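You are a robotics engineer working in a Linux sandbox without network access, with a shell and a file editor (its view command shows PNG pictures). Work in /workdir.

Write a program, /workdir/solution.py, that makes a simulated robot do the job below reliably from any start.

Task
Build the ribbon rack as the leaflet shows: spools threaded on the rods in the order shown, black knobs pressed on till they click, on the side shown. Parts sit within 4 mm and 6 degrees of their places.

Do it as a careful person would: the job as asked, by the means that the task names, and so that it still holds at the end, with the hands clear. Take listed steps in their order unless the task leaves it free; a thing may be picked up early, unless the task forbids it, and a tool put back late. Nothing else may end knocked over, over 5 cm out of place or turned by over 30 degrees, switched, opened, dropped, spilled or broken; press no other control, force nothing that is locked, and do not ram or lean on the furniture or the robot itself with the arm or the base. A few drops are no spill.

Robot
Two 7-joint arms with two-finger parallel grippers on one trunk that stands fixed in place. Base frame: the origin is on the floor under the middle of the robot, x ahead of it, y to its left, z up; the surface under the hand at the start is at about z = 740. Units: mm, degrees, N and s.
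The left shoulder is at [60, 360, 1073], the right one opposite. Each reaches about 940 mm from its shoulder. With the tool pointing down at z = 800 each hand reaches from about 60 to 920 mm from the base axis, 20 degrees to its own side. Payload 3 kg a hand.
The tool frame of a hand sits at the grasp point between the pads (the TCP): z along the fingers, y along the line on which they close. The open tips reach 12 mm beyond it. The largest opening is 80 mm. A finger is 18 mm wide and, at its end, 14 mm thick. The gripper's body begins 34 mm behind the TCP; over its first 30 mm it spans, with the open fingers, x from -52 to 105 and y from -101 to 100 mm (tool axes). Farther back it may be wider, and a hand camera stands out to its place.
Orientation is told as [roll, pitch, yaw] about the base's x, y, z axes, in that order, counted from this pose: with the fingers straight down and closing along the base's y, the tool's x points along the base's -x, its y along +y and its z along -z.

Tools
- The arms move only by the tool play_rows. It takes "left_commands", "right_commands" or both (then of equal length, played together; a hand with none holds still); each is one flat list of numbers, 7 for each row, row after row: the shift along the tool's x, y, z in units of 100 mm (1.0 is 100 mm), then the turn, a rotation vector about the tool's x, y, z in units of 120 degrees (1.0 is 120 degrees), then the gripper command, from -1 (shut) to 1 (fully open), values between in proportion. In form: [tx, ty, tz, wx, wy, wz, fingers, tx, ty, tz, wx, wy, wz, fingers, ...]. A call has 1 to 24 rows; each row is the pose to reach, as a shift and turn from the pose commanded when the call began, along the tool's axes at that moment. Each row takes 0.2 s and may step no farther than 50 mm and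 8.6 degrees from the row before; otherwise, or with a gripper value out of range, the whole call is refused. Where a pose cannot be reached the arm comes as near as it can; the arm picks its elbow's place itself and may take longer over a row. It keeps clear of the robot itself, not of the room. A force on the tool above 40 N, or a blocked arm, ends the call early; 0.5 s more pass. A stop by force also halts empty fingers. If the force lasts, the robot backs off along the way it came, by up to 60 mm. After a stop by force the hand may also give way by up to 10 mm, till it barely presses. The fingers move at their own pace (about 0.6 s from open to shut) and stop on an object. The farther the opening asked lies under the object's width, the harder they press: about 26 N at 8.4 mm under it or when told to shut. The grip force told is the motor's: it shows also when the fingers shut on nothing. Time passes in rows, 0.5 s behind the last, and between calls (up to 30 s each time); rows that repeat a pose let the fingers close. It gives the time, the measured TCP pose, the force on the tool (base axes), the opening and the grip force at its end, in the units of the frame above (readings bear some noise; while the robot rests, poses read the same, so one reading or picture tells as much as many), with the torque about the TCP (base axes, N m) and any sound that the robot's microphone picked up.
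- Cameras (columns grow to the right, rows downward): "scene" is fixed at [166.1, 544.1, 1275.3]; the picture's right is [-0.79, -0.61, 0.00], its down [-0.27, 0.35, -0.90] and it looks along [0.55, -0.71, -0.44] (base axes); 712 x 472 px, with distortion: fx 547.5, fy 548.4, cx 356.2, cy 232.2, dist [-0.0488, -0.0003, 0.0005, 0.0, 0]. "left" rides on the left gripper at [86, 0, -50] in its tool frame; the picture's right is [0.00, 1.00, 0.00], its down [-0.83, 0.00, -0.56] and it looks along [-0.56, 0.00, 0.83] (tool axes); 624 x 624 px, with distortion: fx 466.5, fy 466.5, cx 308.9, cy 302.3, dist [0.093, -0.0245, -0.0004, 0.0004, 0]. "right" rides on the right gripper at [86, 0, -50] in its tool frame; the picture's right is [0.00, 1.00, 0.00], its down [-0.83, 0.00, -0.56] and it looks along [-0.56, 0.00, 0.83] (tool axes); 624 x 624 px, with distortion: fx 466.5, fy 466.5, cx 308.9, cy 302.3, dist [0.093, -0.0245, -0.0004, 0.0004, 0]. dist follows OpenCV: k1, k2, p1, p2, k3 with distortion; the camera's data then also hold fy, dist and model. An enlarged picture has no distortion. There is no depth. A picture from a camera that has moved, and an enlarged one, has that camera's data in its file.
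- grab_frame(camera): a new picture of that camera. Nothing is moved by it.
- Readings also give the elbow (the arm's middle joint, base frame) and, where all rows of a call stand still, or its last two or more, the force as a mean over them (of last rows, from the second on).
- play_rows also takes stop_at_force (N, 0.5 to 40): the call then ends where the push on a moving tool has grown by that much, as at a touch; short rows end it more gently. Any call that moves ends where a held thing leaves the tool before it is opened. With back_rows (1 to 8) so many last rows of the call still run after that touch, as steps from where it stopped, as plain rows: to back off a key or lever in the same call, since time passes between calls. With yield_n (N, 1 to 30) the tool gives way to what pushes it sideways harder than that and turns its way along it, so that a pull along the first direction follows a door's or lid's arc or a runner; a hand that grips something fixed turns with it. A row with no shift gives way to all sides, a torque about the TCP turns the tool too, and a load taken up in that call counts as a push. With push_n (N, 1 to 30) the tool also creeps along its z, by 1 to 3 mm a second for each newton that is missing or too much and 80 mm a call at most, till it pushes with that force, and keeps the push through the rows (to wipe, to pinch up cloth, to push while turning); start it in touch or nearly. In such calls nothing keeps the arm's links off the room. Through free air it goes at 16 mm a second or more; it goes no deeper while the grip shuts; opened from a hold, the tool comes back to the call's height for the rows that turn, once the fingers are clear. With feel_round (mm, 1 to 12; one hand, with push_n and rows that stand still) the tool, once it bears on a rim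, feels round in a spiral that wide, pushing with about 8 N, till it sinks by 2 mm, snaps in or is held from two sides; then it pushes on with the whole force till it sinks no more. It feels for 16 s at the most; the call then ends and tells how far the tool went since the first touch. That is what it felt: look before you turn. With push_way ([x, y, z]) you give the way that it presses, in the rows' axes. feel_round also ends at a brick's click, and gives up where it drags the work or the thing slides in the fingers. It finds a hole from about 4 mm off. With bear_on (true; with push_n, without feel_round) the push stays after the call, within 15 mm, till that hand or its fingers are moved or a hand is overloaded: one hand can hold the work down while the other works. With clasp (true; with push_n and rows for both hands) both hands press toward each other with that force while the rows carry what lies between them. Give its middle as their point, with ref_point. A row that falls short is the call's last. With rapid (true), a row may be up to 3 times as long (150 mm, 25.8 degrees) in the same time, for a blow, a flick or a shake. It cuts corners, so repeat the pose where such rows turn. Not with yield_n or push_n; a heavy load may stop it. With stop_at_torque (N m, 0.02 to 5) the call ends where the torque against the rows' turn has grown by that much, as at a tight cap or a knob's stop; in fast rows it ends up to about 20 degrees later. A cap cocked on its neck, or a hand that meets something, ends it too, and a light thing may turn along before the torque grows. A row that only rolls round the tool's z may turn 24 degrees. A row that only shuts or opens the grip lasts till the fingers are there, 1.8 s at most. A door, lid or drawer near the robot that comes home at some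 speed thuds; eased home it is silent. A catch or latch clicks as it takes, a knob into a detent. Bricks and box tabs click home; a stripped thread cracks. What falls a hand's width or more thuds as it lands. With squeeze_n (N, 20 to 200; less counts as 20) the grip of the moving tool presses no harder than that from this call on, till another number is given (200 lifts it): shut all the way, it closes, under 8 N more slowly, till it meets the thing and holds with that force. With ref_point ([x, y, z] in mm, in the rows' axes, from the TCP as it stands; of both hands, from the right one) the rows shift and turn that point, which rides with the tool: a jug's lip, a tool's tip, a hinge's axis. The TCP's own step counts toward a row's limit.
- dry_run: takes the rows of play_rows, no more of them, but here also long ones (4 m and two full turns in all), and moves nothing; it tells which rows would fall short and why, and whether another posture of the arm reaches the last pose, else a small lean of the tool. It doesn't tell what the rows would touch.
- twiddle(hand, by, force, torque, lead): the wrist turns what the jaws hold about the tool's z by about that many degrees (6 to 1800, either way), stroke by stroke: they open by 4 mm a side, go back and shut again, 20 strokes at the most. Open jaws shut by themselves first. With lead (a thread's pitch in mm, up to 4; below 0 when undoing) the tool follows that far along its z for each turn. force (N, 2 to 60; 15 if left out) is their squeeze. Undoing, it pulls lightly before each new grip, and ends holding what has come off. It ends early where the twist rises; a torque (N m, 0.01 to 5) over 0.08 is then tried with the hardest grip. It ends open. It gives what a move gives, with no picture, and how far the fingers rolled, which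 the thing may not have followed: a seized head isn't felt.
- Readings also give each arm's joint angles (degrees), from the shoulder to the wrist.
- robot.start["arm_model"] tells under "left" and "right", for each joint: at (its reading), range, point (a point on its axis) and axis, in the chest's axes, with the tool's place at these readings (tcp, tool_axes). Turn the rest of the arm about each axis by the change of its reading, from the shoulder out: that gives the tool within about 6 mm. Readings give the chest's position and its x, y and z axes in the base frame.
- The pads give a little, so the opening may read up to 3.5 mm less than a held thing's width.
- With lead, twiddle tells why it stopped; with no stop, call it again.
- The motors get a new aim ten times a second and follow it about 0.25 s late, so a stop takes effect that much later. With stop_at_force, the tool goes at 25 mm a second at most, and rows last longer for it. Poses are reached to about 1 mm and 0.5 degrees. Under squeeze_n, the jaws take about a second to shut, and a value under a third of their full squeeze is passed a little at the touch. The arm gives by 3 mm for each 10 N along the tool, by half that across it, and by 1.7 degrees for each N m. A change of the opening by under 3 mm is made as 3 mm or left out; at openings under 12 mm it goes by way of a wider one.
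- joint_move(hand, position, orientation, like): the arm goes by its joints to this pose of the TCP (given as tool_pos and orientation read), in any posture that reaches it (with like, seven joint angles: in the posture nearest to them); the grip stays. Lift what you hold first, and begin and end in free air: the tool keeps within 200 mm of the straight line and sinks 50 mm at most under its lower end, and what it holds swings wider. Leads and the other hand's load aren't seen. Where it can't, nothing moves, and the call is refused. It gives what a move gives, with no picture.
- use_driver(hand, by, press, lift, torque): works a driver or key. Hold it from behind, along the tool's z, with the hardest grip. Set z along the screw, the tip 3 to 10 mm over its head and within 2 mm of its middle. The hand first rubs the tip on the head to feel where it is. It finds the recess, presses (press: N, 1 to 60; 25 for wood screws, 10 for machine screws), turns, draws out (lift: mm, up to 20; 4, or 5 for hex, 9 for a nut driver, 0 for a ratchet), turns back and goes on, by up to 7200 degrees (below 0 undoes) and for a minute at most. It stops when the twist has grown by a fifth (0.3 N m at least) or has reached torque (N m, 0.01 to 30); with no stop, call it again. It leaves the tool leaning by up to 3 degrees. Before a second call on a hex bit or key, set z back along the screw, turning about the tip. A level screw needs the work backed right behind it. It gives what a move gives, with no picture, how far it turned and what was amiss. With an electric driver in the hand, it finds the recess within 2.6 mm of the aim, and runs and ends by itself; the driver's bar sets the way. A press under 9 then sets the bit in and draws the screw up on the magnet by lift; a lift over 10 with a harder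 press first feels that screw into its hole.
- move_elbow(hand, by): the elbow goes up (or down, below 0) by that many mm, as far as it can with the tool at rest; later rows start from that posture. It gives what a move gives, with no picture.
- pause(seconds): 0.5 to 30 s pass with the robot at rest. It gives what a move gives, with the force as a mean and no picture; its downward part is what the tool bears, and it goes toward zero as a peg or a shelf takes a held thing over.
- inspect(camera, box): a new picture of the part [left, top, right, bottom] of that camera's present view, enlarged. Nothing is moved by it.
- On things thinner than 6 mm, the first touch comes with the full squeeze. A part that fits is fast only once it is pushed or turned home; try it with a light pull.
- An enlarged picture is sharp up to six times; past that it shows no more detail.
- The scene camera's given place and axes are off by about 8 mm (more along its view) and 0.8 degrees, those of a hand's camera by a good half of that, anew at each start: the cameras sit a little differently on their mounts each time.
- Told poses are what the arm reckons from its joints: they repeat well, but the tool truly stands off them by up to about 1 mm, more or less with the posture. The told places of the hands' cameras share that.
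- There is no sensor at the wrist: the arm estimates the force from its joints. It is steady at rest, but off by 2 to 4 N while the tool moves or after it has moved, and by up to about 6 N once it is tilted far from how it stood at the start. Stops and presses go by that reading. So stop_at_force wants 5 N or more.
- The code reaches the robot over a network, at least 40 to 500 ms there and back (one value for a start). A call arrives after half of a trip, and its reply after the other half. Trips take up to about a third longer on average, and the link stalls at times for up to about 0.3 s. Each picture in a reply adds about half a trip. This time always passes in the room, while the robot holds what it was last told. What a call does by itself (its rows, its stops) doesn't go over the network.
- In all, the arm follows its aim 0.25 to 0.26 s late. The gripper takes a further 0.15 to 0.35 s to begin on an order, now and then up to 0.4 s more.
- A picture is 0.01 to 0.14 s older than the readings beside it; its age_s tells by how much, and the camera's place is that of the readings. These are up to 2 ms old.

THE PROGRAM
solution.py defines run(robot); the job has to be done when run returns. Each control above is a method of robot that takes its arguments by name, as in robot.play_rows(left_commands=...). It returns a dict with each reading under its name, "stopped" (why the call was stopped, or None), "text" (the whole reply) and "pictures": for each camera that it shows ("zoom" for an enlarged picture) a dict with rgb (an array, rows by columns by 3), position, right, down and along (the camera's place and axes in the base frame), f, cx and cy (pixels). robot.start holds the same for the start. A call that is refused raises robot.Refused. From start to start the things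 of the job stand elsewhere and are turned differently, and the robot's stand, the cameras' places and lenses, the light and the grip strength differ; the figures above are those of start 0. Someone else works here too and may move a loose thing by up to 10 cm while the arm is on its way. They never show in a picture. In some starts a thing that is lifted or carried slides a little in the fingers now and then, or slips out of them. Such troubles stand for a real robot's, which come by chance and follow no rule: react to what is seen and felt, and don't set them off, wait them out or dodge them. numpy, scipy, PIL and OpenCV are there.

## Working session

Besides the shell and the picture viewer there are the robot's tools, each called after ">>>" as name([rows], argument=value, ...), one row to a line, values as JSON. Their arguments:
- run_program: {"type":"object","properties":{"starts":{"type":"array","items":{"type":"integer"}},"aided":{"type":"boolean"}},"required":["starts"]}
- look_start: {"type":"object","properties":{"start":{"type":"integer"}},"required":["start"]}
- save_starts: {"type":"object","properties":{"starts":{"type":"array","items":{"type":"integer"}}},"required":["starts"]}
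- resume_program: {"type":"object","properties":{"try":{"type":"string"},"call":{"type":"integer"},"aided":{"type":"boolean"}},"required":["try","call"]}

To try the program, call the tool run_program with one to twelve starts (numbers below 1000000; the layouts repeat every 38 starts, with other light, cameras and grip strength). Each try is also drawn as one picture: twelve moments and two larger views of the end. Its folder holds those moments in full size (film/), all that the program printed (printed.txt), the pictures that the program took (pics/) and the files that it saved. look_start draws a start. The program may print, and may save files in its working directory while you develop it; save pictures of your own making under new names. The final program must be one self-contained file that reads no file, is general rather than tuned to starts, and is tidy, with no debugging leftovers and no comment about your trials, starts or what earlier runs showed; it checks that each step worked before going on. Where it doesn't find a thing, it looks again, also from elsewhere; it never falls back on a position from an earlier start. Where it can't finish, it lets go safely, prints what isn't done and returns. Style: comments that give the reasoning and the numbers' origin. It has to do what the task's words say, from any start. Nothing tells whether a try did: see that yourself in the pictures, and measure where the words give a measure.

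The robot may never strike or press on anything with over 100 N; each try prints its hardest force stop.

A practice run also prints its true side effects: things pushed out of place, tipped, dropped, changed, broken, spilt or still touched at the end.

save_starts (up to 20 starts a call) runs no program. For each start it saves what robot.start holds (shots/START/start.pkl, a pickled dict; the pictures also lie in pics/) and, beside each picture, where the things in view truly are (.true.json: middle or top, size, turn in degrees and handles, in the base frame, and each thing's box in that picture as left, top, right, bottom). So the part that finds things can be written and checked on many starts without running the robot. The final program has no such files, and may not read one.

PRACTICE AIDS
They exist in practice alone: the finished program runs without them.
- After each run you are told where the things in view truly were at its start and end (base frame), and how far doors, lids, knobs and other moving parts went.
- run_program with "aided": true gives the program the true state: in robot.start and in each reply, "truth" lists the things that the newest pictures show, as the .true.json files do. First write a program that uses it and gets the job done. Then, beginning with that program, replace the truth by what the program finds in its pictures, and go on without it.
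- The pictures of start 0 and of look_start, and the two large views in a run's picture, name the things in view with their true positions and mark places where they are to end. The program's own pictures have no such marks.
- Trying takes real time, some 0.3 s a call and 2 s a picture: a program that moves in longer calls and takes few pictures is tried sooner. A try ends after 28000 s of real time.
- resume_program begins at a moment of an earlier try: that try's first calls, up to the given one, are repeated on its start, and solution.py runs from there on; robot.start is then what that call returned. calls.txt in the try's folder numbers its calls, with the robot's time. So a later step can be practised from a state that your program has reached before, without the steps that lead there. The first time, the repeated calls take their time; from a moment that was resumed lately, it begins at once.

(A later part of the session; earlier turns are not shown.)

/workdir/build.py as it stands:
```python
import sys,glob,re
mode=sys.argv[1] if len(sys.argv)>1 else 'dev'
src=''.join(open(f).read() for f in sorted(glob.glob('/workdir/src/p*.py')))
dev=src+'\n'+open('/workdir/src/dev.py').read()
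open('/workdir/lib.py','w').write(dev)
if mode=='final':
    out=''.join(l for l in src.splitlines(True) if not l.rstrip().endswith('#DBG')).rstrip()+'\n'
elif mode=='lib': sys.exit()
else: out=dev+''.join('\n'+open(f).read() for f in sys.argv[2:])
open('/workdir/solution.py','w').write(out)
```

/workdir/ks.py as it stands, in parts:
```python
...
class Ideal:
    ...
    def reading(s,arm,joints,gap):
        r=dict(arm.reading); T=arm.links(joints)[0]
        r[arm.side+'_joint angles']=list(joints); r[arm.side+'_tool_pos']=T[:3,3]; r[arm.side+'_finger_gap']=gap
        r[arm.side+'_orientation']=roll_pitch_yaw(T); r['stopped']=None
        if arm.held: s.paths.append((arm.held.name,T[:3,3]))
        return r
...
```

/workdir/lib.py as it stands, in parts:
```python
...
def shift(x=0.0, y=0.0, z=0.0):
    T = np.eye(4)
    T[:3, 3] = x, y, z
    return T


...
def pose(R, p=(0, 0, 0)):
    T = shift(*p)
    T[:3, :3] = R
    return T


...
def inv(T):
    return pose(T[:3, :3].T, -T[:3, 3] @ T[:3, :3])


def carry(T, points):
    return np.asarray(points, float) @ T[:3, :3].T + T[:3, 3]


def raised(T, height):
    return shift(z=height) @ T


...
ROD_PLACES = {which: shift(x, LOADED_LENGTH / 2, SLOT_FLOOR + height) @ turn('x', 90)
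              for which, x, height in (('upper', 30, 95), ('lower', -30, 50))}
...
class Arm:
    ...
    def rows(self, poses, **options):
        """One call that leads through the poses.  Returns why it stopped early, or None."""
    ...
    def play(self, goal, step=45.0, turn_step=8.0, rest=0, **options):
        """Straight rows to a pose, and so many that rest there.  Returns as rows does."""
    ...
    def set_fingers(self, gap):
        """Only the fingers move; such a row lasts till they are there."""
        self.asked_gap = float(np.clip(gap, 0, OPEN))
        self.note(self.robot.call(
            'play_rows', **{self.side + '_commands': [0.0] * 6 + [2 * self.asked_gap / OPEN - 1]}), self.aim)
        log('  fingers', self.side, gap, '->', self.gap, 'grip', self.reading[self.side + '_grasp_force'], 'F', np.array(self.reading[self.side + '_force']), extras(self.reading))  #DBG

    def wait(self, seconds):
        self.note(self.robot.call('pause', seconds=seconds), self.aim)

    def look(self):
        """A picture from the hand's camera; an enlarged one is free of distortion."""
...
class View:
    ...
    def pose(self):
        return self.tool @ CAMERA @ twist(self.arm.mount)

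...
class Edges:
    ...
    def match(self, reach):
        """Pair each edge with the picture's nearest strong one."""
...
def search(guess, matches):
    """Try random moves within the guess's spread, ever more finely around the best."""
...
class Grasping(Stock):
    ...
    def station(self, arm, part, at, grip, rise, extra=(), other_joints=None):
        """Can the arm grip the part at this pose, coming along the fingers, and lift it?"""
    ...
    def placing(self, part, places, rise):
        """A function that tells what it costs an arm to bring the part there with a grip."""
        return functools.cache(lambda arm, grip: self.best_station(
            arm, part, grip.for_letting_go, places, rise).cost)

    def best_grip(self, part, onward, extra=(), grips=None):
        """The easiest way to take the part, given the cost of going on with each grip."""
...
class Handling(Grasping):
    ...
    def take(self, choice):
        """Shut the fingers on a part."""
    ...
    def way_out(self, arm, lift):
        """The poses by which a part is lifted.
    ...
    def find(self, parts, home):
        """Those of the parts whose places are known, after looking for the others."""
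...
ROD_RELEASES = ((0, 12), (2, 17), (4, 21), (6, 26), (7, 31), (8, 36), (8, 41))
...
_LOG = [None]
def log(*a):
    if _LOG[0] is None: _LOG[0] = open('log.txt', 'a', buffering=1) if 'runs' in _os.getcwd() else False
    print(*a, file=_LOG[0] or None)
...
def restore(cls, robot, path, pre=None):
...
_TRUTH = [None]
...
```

View /workdir/v/a.png

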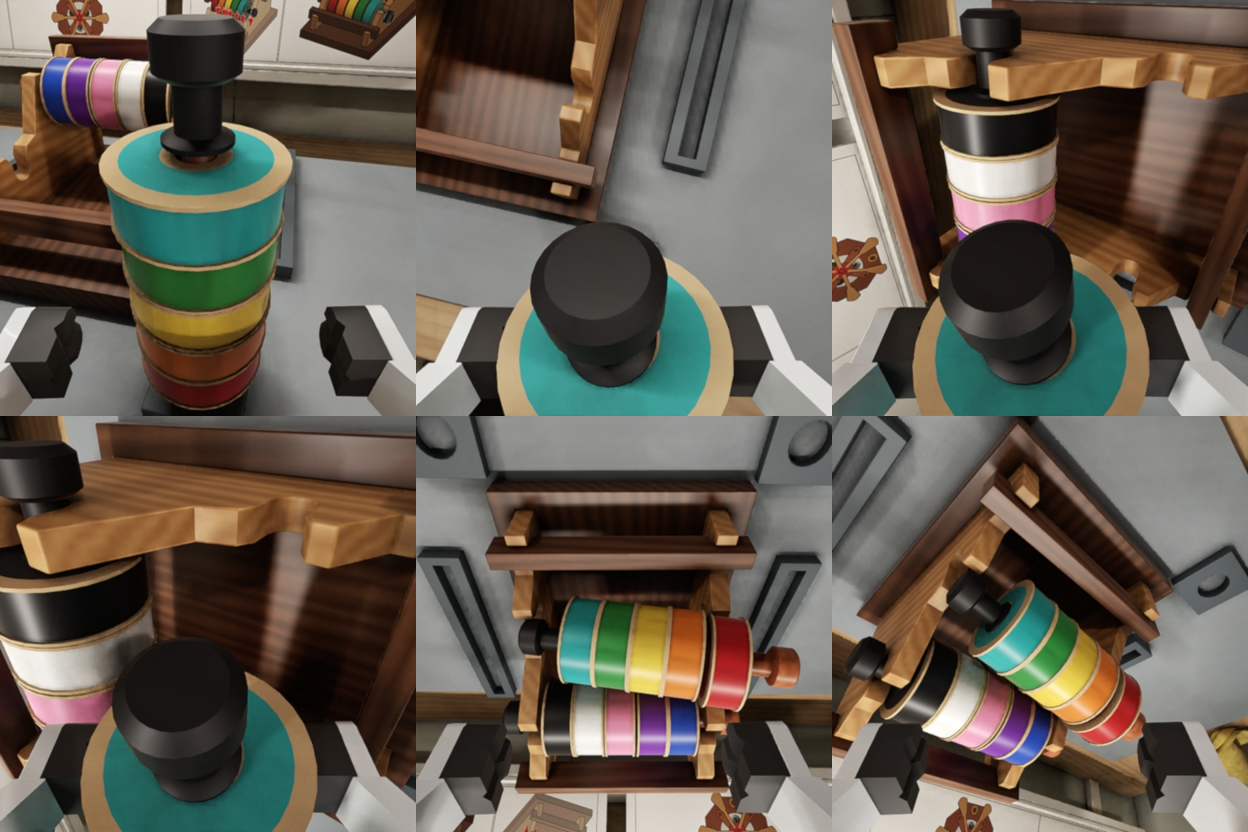

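```bash
cd /workdir && sed -n 1,113p src/p2_kit.py; ls runs | head -60 | tr '\n' ' '; grep -l "loaded rod" runs/0[0-3]*/log.txt | tr '\n' ' '
```

```text
# --------------------------------------------------------------------------
# The kit and the room.  All sizes were measured in enlarged pictures.
# --------------------------------------------------------------------------

BENCH_Z, MAT_Z = 740.0, 749.0
# The mat's frame: its origin lies on the mat midway between the sides' stands,
# x points to the back wall, y to the left.
MAT_X, MAT_Y = (-236.0, 104.0), (-377.5, 379.5)
BENCH_FRONT = -285.0
STANDS = (138.0, -138.0)                       # y of the stands that hold the sides
HOLDERS = ((-180.0, 110.0), (-180.0, -110.0))  # the blocks in which the rods stand

# The base's frame, which is the rack's: x toward the tall end, y to the left.
SLOT_Y, SLOT_FLOOR, BASE_TOP = 62.25, 4.0, 18.0
# A side's upper outline as (x, height over its foot).  The rail seats are 13 wide
# and 8 deep; the rods' notches are U-shaped and widen at the mouth.
SIDE_OUTLINE = [(-90, 45), (-82.5, 45), (-82.5, 37), (-69.5, 37), (-69.5, 45), (-62, 45),
                (-49, 66), (-41, 66), (-37.5, 61), (-37.5, 49), (-34.5, 44), (-25.5, 44),
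                (-22.5, 49), (-22.5, 61), (-19, 66), (-8, 70), (9, 111), (19, 111),
                (22.5, 106), (22.5, 94), (25.5, 89), (34.5, 89), (37.5, 94), (37.5, 106),
                (41, 111), (51, 113), (62, 125), (69.5, 125), (69.5, 117), (82.5, 117),
                (82.5, 125), (90, 125)]
# A rail's outline, with the notches that go over the sides.
RAIL_OUTLINE = [(-80, 0), (-68.5, 0), (-68.5, 6), (-55.5, 6), (-55.5, 0), (55.5, 0), (55.5, 6),
                (68.5, 6), (68.5, 0), (80, 0), (80, 20), (-80, 20)]
# The leaflet's order, from the rod's wooden head to the black knob.
SPOOL_ORDER = {'upper': ('blue', 'purple', 'pink', 'white', 'black'),
               'lower': ('red', 'orange', 'yellow', 'green', 'teal')}

# Turned parts as (radius, z).  A knob is shaped like the rod's own head; z runs from
# its closed end to the flange with the socket.
KNOB_PROFILE = [(0, 0), (9, 0), (12, 2.5), (12, 12.5), (7, 14.5), (7, 28.5), (11, 30.5),
                (11, 32), (0, 32)]
ROD_PROFILE = KNOB_PROFILE[:-1] + [(5, 32), (5, 144.5), (3.5, 146), (0, 146)]
KNOB_LENGTH, ROD_LENGTH = 32.0, 146.0
LOADED_LENGTH = 167.0          # knob home: the two necks then lie as far apart as the slots
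SPOOL_RADIUS, SPOOL_HEIGHT = 28.0, 20.0
SPOOL_PLAY = LOADED_LENGTH - 2 * KNOB_LENGTH - 5 * SPOOL_HEIGHT
SPOOL_RINGS = (6.1, 11.1, 22.8, 28.0)   # hole, card, coloured label, card

# The parts' places in the rack's frame.  A rail sinks into a seat by its own notch's 6 mm,
# and a rod's knob goes to the right, which is -y.
SIDE_PLACES = {'right': shift(0, -SLOT_Y, SLOT_FLOOR), 'left': shift(0, SLOT_Y, SLOT_FLOOR)}
RAIL_PLACES = {which: flat_pose(x, 0, SLOT_FLOOR + seat - 6, 90)
               for which, x, seat in (('rear', 76, 117), ('front', -76, 37))}
ROD_PLACES = {which: shift(x, LOADED_LENGTH / 2, SLOT_FLOOR + height) @ turn('x', 90)
              for which, x, height in (('upper', 30, 95), ('lower', -30, 50))}
KNOB_PLACE = shift(z=LOADED_LENGTH) @ turn('x', 180)      # in its rod's frame


def side_slab(x0, x1, *tops):
    """A convex piece of a side between x0 and x1 under the given upper corners."""
    return [(x, y, z) for x, z in ((x0, 0), (x1, 0), *tops) for y in (-6, 6)]


def heap(*outline):
    """A crumpled cloth beside the mat: low at its hem, higher within."""
    middle = np.mean(outline, 0)
    return [(*(middle + (corner - middle) * size), z) for corner in outline
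            for size, z in ((1, -20), (1, 8), (0.75, 35))]


SOLIDS = {kind: [Solid(corners) for corners in pieces] for kind, pieces in {
    'base': [box((-102, 102), (-85, 85), (0, BASE_TOP))],
    'side': [side_slab(-90, -62, (-90, 45), (-62, 45)),
             side_slab(-62, -8, (-62, 45), (-49, 66), (-8, 70)),
             side_slab(-8, 51, (-8, 70), (9, 111), (51, 113)),
             side_slab(51, 90, (51, 113), (62, 125), (90, 125))],
    'rail': [box((-80, 80), (-6, 6), (0, 20))],
    'spool': [lathe((SPOOL_RADIUS, -10), (SPOOL_RADIUS, 10))],
    'knob': [lathe(*KNOB_PROFILE[1:5]), lathe(*KNOB_PROFILE[4:6]), lathe(*KNOB_PROFILE[5:8])],
    'rod': [lathe(*ROD_PROFILE[1:5]), lathe(*ROD_PROFILE[4:6]), lathe(*ROD_PROFILE[5:8]),
            lathe(*ROD_PROFILE[8:11])],
    'loaded rod': [lathe((12, 0), (12, LOADED_LENGTH)),
                   lathe((SPOOL_RADIUS, 32), (SPOOL_RADIUS, 135))],
    'stand': [box((-99, 99), (-17.3, 17.3), (0, 12))],
    'holder': [box((-24, 24), (-24, 24), (0, 9))],
    'mat': [box(MAT_X, MAT_Y, (-30, 0))],
    'bench': [box((-900, 300), (-900, 900), (-60, BENCH_Z - MAT_Z))],
    'room': [box((102, 300), (-475, 475), (76, 106)),                    # the leaflet's ledge
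             [(x, y, z) for x, z in ((121, 100), (193, 390), (300, 390), (300, 100))
              for y in (-475, 475)],                                     # leaflets
             box((195, 300), (-600, 600), (-60, 900)),                   # back wall
             box((0, 300), (-600, 600), (515, 900)),                     # shelf with its lamp
             box((-340, 300), (-900, -565), (-60, 1200)),                # cabinet
             box((-340, 300), (565, 900), (-60, 1200))],                 # left wall
    'unseen': [box((-260, 120), (-420, 420), (-60, 160))],
    'elbow room': [box((-110, 110), (-110, 110), (-110, 110))],
    'over the rack': [box((-125, 125), (-105, 105), (-900, 900))],
    'before the mat': [box((-900, -225), (-900, 900), (-900, 900))],
    'cloths': [heap((-105, 452), (-65, 402), (50, 422), (90, 490), (75, 560), (-40, 600)),
               heap((-95, -390), (-30, -387), (25, -397), (62, -415), (72, -450), (40, -570),
                    (-230, -570), (-230, -440))],
}.items()}
# The mat as it is laid out at the start.
SOLIDS['layout'] = [Solid(solid.corners + (0, y, 0))
                    for solid in SOLIDS['side'] + SOLIDS['stand'] for y in STANDS]
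BOARDS, SMALL_PARTS = ('side', 'rail'), ('spool', 'rail', 'knob')
SKINS = {kind: np.vstack([solid.skin(6) for solid in SOLIDS[kind]])
         for kind in ('base', 'side', 'loaded rod', *SMALL_PARTS)}


def middle_of(kind):
    corners = np.vstack([solid.corners for solid in SOLIDS[kind]])
    return (corners.min(0) + corners.max(0)) / 2


def resting(kind, point, yaw, roll=0):
    """The pose of a part that lies with its middle over the point; unrolled, a board stands."""
    T = turn('y', 90 * (kind in ('knob', 'loaded rod'))) @ turn('x', roll) @ shift(*-middle_of(kind))
    return flat_pose(*point, yaw) @ raised(T, -carry(T, SKINS[kind])[:, 2].min())


004_start2 005_start2 006_start2 007_start2 008_start0 009_start2 010_start2 011_start2 012_start2 013_start2 014_start2 015_start2 016_start2 017_start2 018_start2 019_start2 020_start2 021_start2 022_start2 023_start0 023_start1 024_start0 024_start2 024_start3 024_start5 024_start6 024_start7 025_start0 025_start12 025_start21 025_start3 026_start12 027_start12 028_start12 029_start12 030_start12 031_start12 032_start12 033_start12 034_start12 035_start12 036_start12 037_start12 038_start12 039_start12 040_start1 040_start10 040_start11 040_start12 040_start2 040_start3 040_start4 040_start5 040_start6 040_start7 040_start8 040_start9 041_start1 041_start12 041_start13 runs/024_start0/log.txt runs/024_start2/log.txt runs/024_start5/log.txt runs/024_start6/log.txt runs/024_start7/log.txt runs/025_start0/log.txt runs/025_start12/log.txt runs/025_start21/log.txt 
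```

```bash
cd /workdir && cat > x10.py <<'EOF'
def tr(word):
    return [np.array(t['centre']) for t in _TRUTH[0] or [] if word in t['name']]
def run(robot):
    w = restore(Builder, robot, '/workdir/runs/051_start13/state_13.pkl', 275)
    rod = w.rods[0]
    base, place = w.base, ROD_PLACES['upper']
    places = [((up - 12) / 8, base.at @ shift(-forward, 0, up) @ place) for forward, up in ROD_RELEASES]
    choice = w.best_grip(rod, w.placing(rod, places, 75))
    arm = choice.arm
    w.take(choice)
    G = arm.aim
    way = w.way_out(arm, choice.station.lift)
    arm.held = None
    rng = np.random.default_rng(1)
    home = np.array([575., 120, 822])
    for n in range(45):
        d = shift(*rng.normal(0, 0.7, 3)) if n else shift()
        if n:
            arm.rows([d @ G]); arm.set_fingers(0)
        g0 = arm.gap
        arm.rows([d @ T for T in way]); h = arm.reading.get('heard')
        arm.wait(3); h = h or arm.reading.get('heard')
        arm.look()
        c = min(tr('ribbon rod'), key=lambda c: np.linalg.norm(c - arm.tool[:3, 3]))
        print('CYCLE', n, g0, arm.gap, h, carry(inv(arm.tool), c).round(1), [carry(inv(arm.tool), p).round(0).tolist() for k in ('blue', 'purple', 'pink', 'white') for p in tr(k)], file=_LOG[0])
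        if h or arm.gap < 50: break
        arm.rows([d @ T for T in way[-2:1:-1]])
        off = np.zeros(3)
        for k in range(6):
            if k: arm.play(shift(*off) @ raised(arm.tool, 6))
            arm.play(pose(G[:3, :3], [*(carry(d @ G, (0, 0, 0)) + off)[:2], G[2, 3] + 1]), step=4, stop_at_force=7)
            if not arm.reading['stopped']: break
            arm.look()
            c = min(tr('ribbon rod'), key=lambda c: np.linalg.norm(c - arm.tool[:3, 3]))
            if c[2] < 825: break
            b = tr('blue')
            off += np.r_[(home - b[0])[:2] * 1.4, 0] if b else rng.normal(0, 2, 3) * [1, 1, 0]
        else: break
        arm.set_fingers(66)
EOF
python build.py dev x10.py
```

```text
(no output)
```

>>> resume_program(try="051_start13", call=275, aided=true)

```text
start 13: the program ran to its end; ended at 959 s after 234 calls; force stops 0; side effects: none; picture: runs/053_start13/film.png
truly, at the start (base frame, mm): ribbon rack base middle [779.0, 27.0, 758.0], turned -94.0 degrees; notched rack side middle [756.0, 145.0, 811.0], turned -91.0 degrees; cross rail middle [762.0, 197.0, 759.0], turned -3.0 degrees; ribbon rod middle [575.0, 120.0, 822.0], turned -91.0 degrees; small red ribbon spool middle [715.0, -251.0, 759.0], turned -91.0 degrees; small orange ribbon spool middle [725.0, 265.0, 759.0], turned -91.0 degrees; small yellow ribbon spool middle [618.0, -236.0, 759.0], turned -91.0 degrees; small green ribbon spool middle [516.0, 199.0, 758.0], turned 131.0 degrees; small teal ribbon spool middle [787.0, -263.0, 759.0], turned -91.0 degrees; notched rack side middle [750.0, -131.0, 811.0], turned -91.0 degrees; cross rail middle [720.0, -176.0, 759.0], turned -173.0 degrees; ribbon rod middle [571.0, -100.0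, 822.0], turned -91.0 degrees; small blue ribbon spool middle [819.0, 263.0, 759.0], turned -91.0 degrees; small purple ribbon spool middle [622.0, -333.0, 759.0], turned -29.0 degrees; small pink ribbon spool middle [692.0, 356.0, 759.0], turned 180.0 degrees; small white ribbon spool middle [792.0, -335.0, 759.0], turned -7.0 degrees
truly, at the end (base frame, mm): ribbon rack base middle [705.0, 10.0, 758.0], turned -91.0 degrees; notched rack side middle [707.0, 73.0, 815.0], turned -91.0 degrees; cross rail middle [782.0, 9.0, 874.0], turned -91.0 degrees; ribbon rod middle [700.0, 117.0, 783.0], turned -91.0 degrees; small red ribbon spool middle [715.0, -251.0, 759.0], turned -91.0 degrees; small orange ribbon spool middle [725.0, 265.0, 759.0], turned -91.0 degrees; small yellow ribbon spool middle [618.0, -236.0, 759.0], turned -91.0 degrees; small green ribbon spool middle [515.0, 199.0, 757.0], turned 131.0 degrees; small teal ribbon spool middle [786.0, -263.0, 759.0], turned -91.0 degrees; notched rack side middle [705.0, -52.0, 815.0], turned -91.0 degrees; cross rail middle [630.0, 11.0, 794.0], turned -91.0 degrees; ribbon rod middle [571.0, -100.0, 822.0], turned -91.0 degrees; small blue ribbon spool middle [729.0, 116.0, 785.0], turned -97.0 degrees; small purple ribbon spool middle [708.0, 117.0, 785.0], turned 89.0 degrees; small pink ribbon spool middle [688.0, 134.0, 788.0], turned 89.0 degrees; small white ribbon spool middle [668.0, 117.0, 784.0], turned -91.0 degrees
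```

```bash
cd /workdir; grep CYCLE runs/053_start13/log.txt | cut -c1-200; tail -5 runs/053_start13/log.txt | cut -c1-250
```

```text
CYCLE 0 54.9 54.9 None [-23.   -0.1   2.8] [[-54.0, -1.0, 5.0], [-34.0, -0.0, 4.0], [-10.0, -1.0, 1.0], [9.0, -1.0, 2.0]]
CYCLE 1 54.9 54.9 None [-24.   -0.5   2.9] [[-55.0, -1.0, 5.0], [-35.0, -0.0, 4.0], [-11.0, -1.0, 1.0], [8.0, -0.0, 3.0]]
CYCLE 2 54.9 54.9 None [-23.3  -0.3   3.4] [[-55.0, -1.0, 7.0], [-35.0, -0.0, 6.0], [-11.0, -1.0, 3.0], [9.0, -1.0, 3.0]]
CYCLE 3 54.9 54.9 None [-22.6  -0.1   3.8] [[-55.0, -0.0, 6.0], [-34.0, -0.0, 6.0], [-10.0, -1.0, 2.0], [9.0, -1.0, 3.0]]
CYCLE 4 54.9 54.9 None [-22.9  -0.7   2.7] [[-54.0, 0.0, 5.0], [-34.0, 0.0, 5.0], [-11.0, -0.0, 2.0], [10.0, -0.0, 2.0]]
CYCLE 5 54.9 54.9 None [-21.7  -1.    3.8] [[-54.0, -1.0, 6.0], [-34.0, -1.0, 6.0], [-10.0, -0.0, 3.0], [10.0, -0.0, 3.0]]
CYCLE 6 55.1 55.1 None [-23.1   0.    2.8] [[-54.0, 1.0, 5.0], [-35.0, 1.0, 5.0], [-11.0, -1.0, 2.0], [9.0, -1.0, 2.0]]
CYCLE 7 55.1 55.1 None [-22.7   0.    3.3] [[-55.0, 0.0, 5.0], [-35.0, 0.0, 6.0], [-11.0, -1.0, 2.0], [9.0, -1.0, 3.0]]
CYCLE 8 55.1 55.1 None [-23.5  -1.2   3.8] [[-55.0, -0.0, 6.0], [-35.0, -0.0, 6.0], [-12.0, -0.0, 3.0], [8.0, -0.0, 3.0]]
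CYCLE 9 55.1 55.1 None [-22.9  -0.9   4.5] [[-55.0, -2.0, 7.0], [-35.0, -2.0, 6.0], [-11.0, -0.0, 3.0], [9.0, -0.0, 4.0]]
CYCLE 10 55.1 55.1 None [-23.2  -0.1   4.7] [[-55.0, -1.0, 7.0], [-34.0, -0.0, 6.0], [-11.0, -0.0, 2.0], [9.0, -0.0, 3.0]]
CYCLE 11 54.9 54.9 None [-23.2  -0.4   3. ] [[-54.0, -1.0, 6.0], [-35.0, -1.0, 4.0], [-11.0, -1.0, 1.0], [9.0, -1.0, 2.0]]
CYCLE 12 54.9 54.9 None [-23.   -0.1   3. ] [[-55.0, 0.0, 5.0], [-35.0, -0.0, 5.0], [-12.0, -0.0, 2.0], [9.0, -1.0, 2.0]]
CYCLE 13 55.1 55.1 None [-23.8  -0.8   3.3] [[-55.0, -1.0, 6.0], [-34.0, -1.0, 5.0], [-11.0, -1.0, 2.0], [9.0, -1.0, 3.0]]
CYCLE 14 54.9 54.9 None [-23.   -0.5   3.1] [[-55.0, -0.0, 5.0], [-34.0, -0.0, 5.0], [-11.0, -1.0, 1.0], [10.0, -0.0, 2.0]]
CYCLE 15 55.1 55.1 None [-22.8  -0.6   3.6] [[-55.0, -0.0, 5.0], [-34.0, -1.0, 5.0], [-11.0, -1.0, 1.0], [9.0, -1.0, 2.0]]
CYCLE 16 55.1 55.1 None [-22.6   0.1   3.2] [[-54.0, -0.0, 6.0], [-35.0, -1.0, 5.0], [-11.0, -0.0, 2.0], [9.0, -0.0, 1.0]]
CYCLE 17 55.1 55.1 None [-23.5  -0.1   4. ] [[-55.0, -0.0, 6.0], [-35.0, -0.0, 5.0], [-12.0, -0.0, 2.0], [8.0, -0.0, 2.0]]
CYCLE 18 55.1 55.1 None [-23.5  -0.1   4.3] [[-55.0, -0.0, 7.0], [-35.0, -1.0, 5.0], [-12.0, -0.0, 2.0], [9.0, -0.0, 2.0]]
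CYCLE 19 55.1 55.1 None [-23.9  -0.7   2.3] [[-56.0, -1.0, 6.0], [-36.0, -1.0, 5.0], [-13.0, -1.0, 1.0], [7.0, -1.0, 1.0]]
CYCLE 20 55.1 55.1 None [-23.8  -1.3   2.8] [[-55.0, -2.0, 5.0], [-35.0, -1.0, 4.0], [-12.0, -1.0, 1.0], [9.0, -1.0, 1.0]]
CYCLE 21 55.1 55.1 None [-23.5  -0.1   3.8] [[-54.0, 0.0, 7.0], [-35.0, -0.0, 5.0], [-11.0, -1.0, 2.0], [9.0, -1.0, 2.0]]
CYCLE 22 55.1 55.1 None [-22.5  -0.9   4.1] [[-54.0, -1.0, 6.0], [-34.0, -1.0, 6.0], [-11.0, -1.0, 2.0], [9.0, -1.0, 2.0]]
CYCLE 23 55.1 55.1 None [-21.7  -0.3   2.4] [[-53.0, -1.0, 5.0], [-34.0, -0.0, 5.0], [-10.0, -1.0, 1.0], [10.0, -1.0, 2.0]]
CYCLE 24 55.1 55.1 None [-22.    0.4   2.6] [[-54.0, -0.0, 4.0], [-34.0, -0.0, 4.0], [-11.0, -1.0, 0.0], [10.0, -1.0, 0.0]]
CYCLE 25 55.1 55.1 None [-22.8   0.5   2.2] [[-54.0, -1.0, 5.0], [-34.0, -0.0, 3.0], [-11.0, -1.0, 0.0], [9.0, -1.0, 1.0]]
CYCLE 26 54.9 0.0 thud [-80.  -59.7 121.2] [[-74.0, -73.0, 146.0], [-77.0, -64.0, 128.0], [-78.0, -68.0, 102.0], [-83.0, -44.0, 94.0]]
  rows right [575.  120.9 840. ] err [-0.3  0.3  0.2 -0.2 -0.2 -0.1] F [-1.8 -1.   0.6] gap 66.1 [ 72  62 -16  81 -78  81 -40]  
  fingers right 0 -> 54.9 grip 41.8 F [-2.5 -1.6  0.9] 
  rows right [575.8 120.5 879.4] err [-13.6   0.3  19.7  -0.4  44.8  -0.2] F [-1.2 -2.9 -0.5] gap 8.6 [ 70  53 -14  87 -76  77 -43]  {'stopped': 'stopped in row 5 (right hand): the held thing left the tool; the commanded pose is now the measured one'
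  view v033 call 509 seen-aim [ 0.08  0.04 -0.38] [ 0.14 -0.01  0.01]
CYCLE 26 54.9 0.0 thud [-80.  -59.7 121.2] [[-74.0, -73.0, 146.0], [-77.0, -64.0, 128.0], [-78.0, -68.0, 102.0], [-83.0, -44.0, 94.0]]
```

```bash
cd /workdir && cat > t3.py <<'EOF'
import glob, re, numpy as np
for f in sorted(glob.glob('runs/0[45][01]_start*/log.txt')):
    L = open(f).read().split('\n'); p0 = None
    for i, line in enumerate(L):
        if line.startswith('pick '): cur = line.split()[1]; t = []
        m = re.match(r'\s+(rows|swing) \w+ \[(.*?)\]', line)
        if m: p = np.array(m[2].split(), float)
        if re.match(r'\s+fingers \w+ 0 ->', line): p0 = p; calls = 0
        if m and p0 is not None: calls += 1
        if 'has slipped' in line:
            print(f[5:16], cur, 'move', calls, (p - p0).round(), re.search(r'gap [\d.]+', L[i-1])[0], L[i-1][L[i-1].find('{'):][:60], re.findall(r"'heard': '(.*?)'", L[i-1]))
EOF
python t3.py
```

```text
040_start3/ rail move 2 [-22.  -2. 146.] gap 0.0 {'stopped': 'stopped (left hand): the held thing left the to []
040_start3/ red move 2 [-13.  22.  58.] gap 20.4 {'stopped': 'stopped (right hand): the held thing left the t []
040_start5/ rail move 2 [ 0.  0. 95.] gap 0.0 {'stopped': 'stopped (right hand): the held thing left the t []
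040_start7/ pink move 2 [  2. -31.  53.] gap 33.0 {'stopped': 'stopped (left hand): the held thing left the to []
040_start7/ pink move 2 [-0.  0. 35.] gap 0.0 {'stopped': 'stopped (left hand): the held thing left the to []
040_start7/ black move 1 [-0. -0. 35.] gap 36.4 {'stopped': 'stopped in row 3 (left hand): the held thing le []
040_start7/ orange move 2 [-0. -0. 35.] gap 0.0 {'stopped': 'stopped (left hand): the held thing left the to []
040_start8/ yellow move 2 [-1. 26. 89.] gap 2.0 {'stopped': 'stopped (right hand): the held thing left the t []
041_start1/ orange move 2 [ 33. -95. 114.] gap 31.4 {'stopped': 'stopped (right hand): the held thing left the t []
041_start4/ red move 2 [-60.  83. 118.] gap 29.2 {'stopped': 'stopped (right hand): the held thing left the t ['thud']
041_start5/ purple move 2 [-44. 131. 146.] gap 0.0 {'stopped': 'stopped (right hand): the held thing left the t ['thud']
050_start23 red move 2 [-39. -35. 126.] gap 1.3 {'stopped': 'stopped (right hand): the held thing left the t ['thud']
050_start25 loaded move 2 [-0. -3. 65.] gap 8.7 {'stopped': 'stopped (left hand): the held thing left the to ['pop, thud, thud, thud, thud']
050_start35 blue move 2 [-96. -82. 100.] gap 1.8 {'stopped': 'stopped (left hand): the held thing left the to []
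051_start33 rail move 1 [ 0. -1. 34.] gap 0.0 {'stopped': 'stopped in row 3 (right hand): the held thing l []
051_start37 blue move 3 [-114. -134.  182.] gap 0.0 {'stopped': 'stopped (left hand): the held thing left the to ['thud']
051_start37 knob move 3 [ -54. -172.  202.] gap 0.0 {'stopped': 'stopped (right hand): the held thing left the t ['thud']
```

```bash
cd /workdir && ls && wc -l src/* && ls runs | tail -30
```

```text
__pycache__
base.py
build.py
c1.py
c2.py
c3.py
cal6_0.npy
cal6_1.npy
crops.py
dims.py
e1.py
e2.py
e3.py
f1.py
f2.py
f3.py
g1.py
h1.py
h2.py
h3.py
h4.py
k1.py
kin.py
ks.py
lay.py
lg.sh
lib.py
m1.py
m2.py
off.py
pics
plot.py
q1.py
q2.py
q3.py
q4.py
q5.py
q6.py
q7.py
room.py
runs
sheet.py
shots
show.py
solution.py
src
src_bak4
src_bak5
src_bak6
src_bak7
src_bak8
st.py
start0
sub.py
t1.py
t2.py
t3.py
t4.py
tab.py
v
vis0.py
vs.py
why.py
x1.py
x10.py
x2.py
x3.py
x30.py
x31.py
x4.py
x5.py
x6.py
x7.py
x8.py
x9.py
    85 src/dev.py
   187 src/p1_geometry.py
   174 src/p2_kit.py
   296 src/p3_arm.py
   435 src/p4_vision.py
   188 src/p5_ways.py
   408 src/p6_stock.py
   622 src/p7_handling.py
   431 src/p8_steps.py
  2826 total
046_start19
047_start19
048_start16
049_start16
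050_start13
050_start16
050_start19
050_start20
050_start22
050_start23
050_start24
050_start25
050_start26
050_start27
050_start30
050_start35
051_start0
051_start13
051_start21
051_start28
051_start29
051_start31
051_start32
051_start33
051_start34
051_start36
051_start37
051_start63
052_start13
053_start13
```

```bash
cd /workdir && cat lg.sh && W=190 ./lg.sh 051_start37 | tail -60
```

```text
#!/bin/bash
# lg.sh NNN [from] [to]
grep -vE "ratio|rows|swing (left|right)|fingers|  view|confirm (red|teal|blue|white|yellow|purple|pink|green|orange|black)|spot" runs/$1*/log.txt | sed -E 's/ +/ /g; s/support/s/; s/share/sh/' | cut -c1-${W:-150} | sed -n "${2:-1},${3:-200}p"
 hold blue s 0.92 moved [-0.07 -0.01 -0.29 -0.02 0.08 -0. ]
TROUBLE the blue has slipped out of the left hand
 confirm knob s 0.89 sh 1.0 True moved [-0.7 0. 0. 0. 0.5 0. ] at [604. 95.5 761. ]
 found blue [-130.9 146.3 10. ] x [1. 0. 0.] z [-0. 0. 1.]
 confirm knob s 0.96 sh 0.86 True moved [ 0.2 0. -0.1 -0. -0.6 0. ] at [604. 95.6 761. ]
 confirm knob s 0.96 sh 1.0 True moved [-0. -0. -0.2 -0. -0.1 0. ] at [604. 95.8 761. ]
costs [7.39]
pick blue right cost 7.4 [ 0. 5. 12. 119. -119. 16.] 74 tool z [-0.22 0.13 -0.97] t 374.6
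 hold blue s 0.91 moved [ 0. 1.31 -0.04 0.08 -0.06 0.08]
 hold blue s 0.85 moved [ 0.07 0. -0.05 0.01 -0.12 0. ]
 confirm rod s 0.89 sh 0.65 True moved [ 0.1 -1.1 -0.1 -0.1 -0.1 0. ] at [564.9 -29.6 821.9]
ONTO blue [0. 0. 0.] 0.3
CHECKPOINT 7 call 216 t 424.6 clock 1245
costs [1.13]
pick purple right cost 1.1 [ 0. 0. 4. 127. -127. -0.] 74 tool z [ 0. -0. -1.] t 424.6
 hold purple s 0.97 moved [-0.33 1.22 -0.31 0.15 -0.32 0. ]
 hold purple s 0.96 moved [ 0.06 -0.01 -0.06 0.07 0.09 0. ]
 confirm rod s 0.91 sh 0.52 True moved [ 0.7 -0.2 -0.1 -0.1 -0. -0. ] at [565.6 -29.7 821.8]
ONTO purple [0. 0. 0.] 0.1
CHECKPOINT 8 call 236 t 464.7 clock 1315
costs [1.04]
pick pink left cost 1.0 [ 0. 0. 4. 127. -127. -0.] 74 tool z [ 0. 0. -1.] t 394.4
 hold pink s 0.96 moved [-0.13 -0.19 -0.14 -0.12 0.01 0. ]
 hold pink s 0.98 moved [-0.1 -0. 0.05 0.03 -0.04 -0. ]
 confirm rod s 0.86 sh 0.43 True moved [ 0.5 -0.2 -0.1 0.2 0.1 -0. ] at [566.2 -30.2 821.7]
ONTO pink [0. 0. 0.] 0.3
CHECKPOINT 9 call 256 t 502.4 clock 1358
costs [1.03]
pick white right cost 1.0 [ 0. 0. 4. 127. -127. -0.] 74 tool z [ 0. -0. -1.] t 473.9
 hold white s 0.99 moved [-0.21 0.38 -0.04 0.07 -0.13 -0. ]
 hold white s 0.95 moved [ 0.09 -0. -0.04 0.02 0.04 -0. ]
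 confirm rod s 0.83 sh 0.37 True moved [-0.2 0.4 -0.3 -0.1 -0.1 -0. ] at [565.9 -29.7 821.4]
ONTO white [0. 0. 0.] -0.1
CHECKPOINT 10 call 278 t 546.4 clock 1425
costs [1.79]
pick black left cost 1.8 [ 0. 0. 4. 127. -127. -0.] 74 tool z [ 0. 0. -1.] t 507.4
 hold black s 0.97 moved [ 0.13 -0.85 -0.27 0.01 -0.44 -0. ]
 hold black s 0.91 moved [ 0.09 -0.08 -0.04 -0.02 0.06 -0. ]
 confirm rod s 0.81 sh 0.28 True moved [ 0.4 -0.3 -0.1 0. 0. 0. ] at [566.4 -30. 821.3]
ONTO black [0. 0. 0.] -0.1
CHECKPOINT 11 call 297 t 583.0 clock 1485
costs [1.69, 1.64]
pick knob right cost 1.6 [ 0. 4. 6. 54. -54. 78.] 40 tool z [-0. 0.34 -0.94] t 556.8
 confirm knob s 1.0 sh 1.0 True moved [-0.9 0. -0.2 0. 0.1 -0. ] at [ 558.4 -372.7 761. ]
 confirm knob s 0.99 sh 1.0 True moved [ 0. 0. -0.2 -0. 0. -0. ] at [ 558.4 -372.9 761. ]
 hold knob s 0.98 moved [-0.28 1.16 0.43 0.04 0.2 -0.25]
 hold knob s 0.86 moved [ 2.87 0.13 2.88 -0.13 0.47 0.36]
 confirm rod s 0.83 sh 0.12 True moved [-0.5 -1.3 0.4 0.1 -0. -0. ] at [565.8 -31.4 821.6]
ONTO knob [0. 0. 0.] 12.0
 hold knob s 0.85 moved [ 0. -0.04 0.02 -0.04 0.04 0.12]
 confirm rod s 0.79 sh 0.11 True moved [-2. -0. 0.7 -0. -0.2 -0. ] at [564.2 -30. 821.9]
ONTO knob [0. 0. 0.] 11.4
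ONTO knob [-1.8 0. 0. ] 11.9
ONTO knob [1.8 0. 0. ] 1.9
 confirm knob s 0.98 sh 0.92 True moved [-1.2 -1.2 -1.8 0.4 0. -0. ] at [564.5 -30. 901.1]
CHECKPOINT 12 call 328 t 636.1 clock 1590
PRESS 0.6191515409105932 [-0.1, 0.2, 27.2] ['snap']
CHECKPOINT 13 call 334 t 651.9 clock 1617
costs [3.98]
pick loaded rod left cost 4.0 [ 0. 1. 92. 69. -69. 69.] 72 tool z [0.71 0.71 0. ] t 595.7
```

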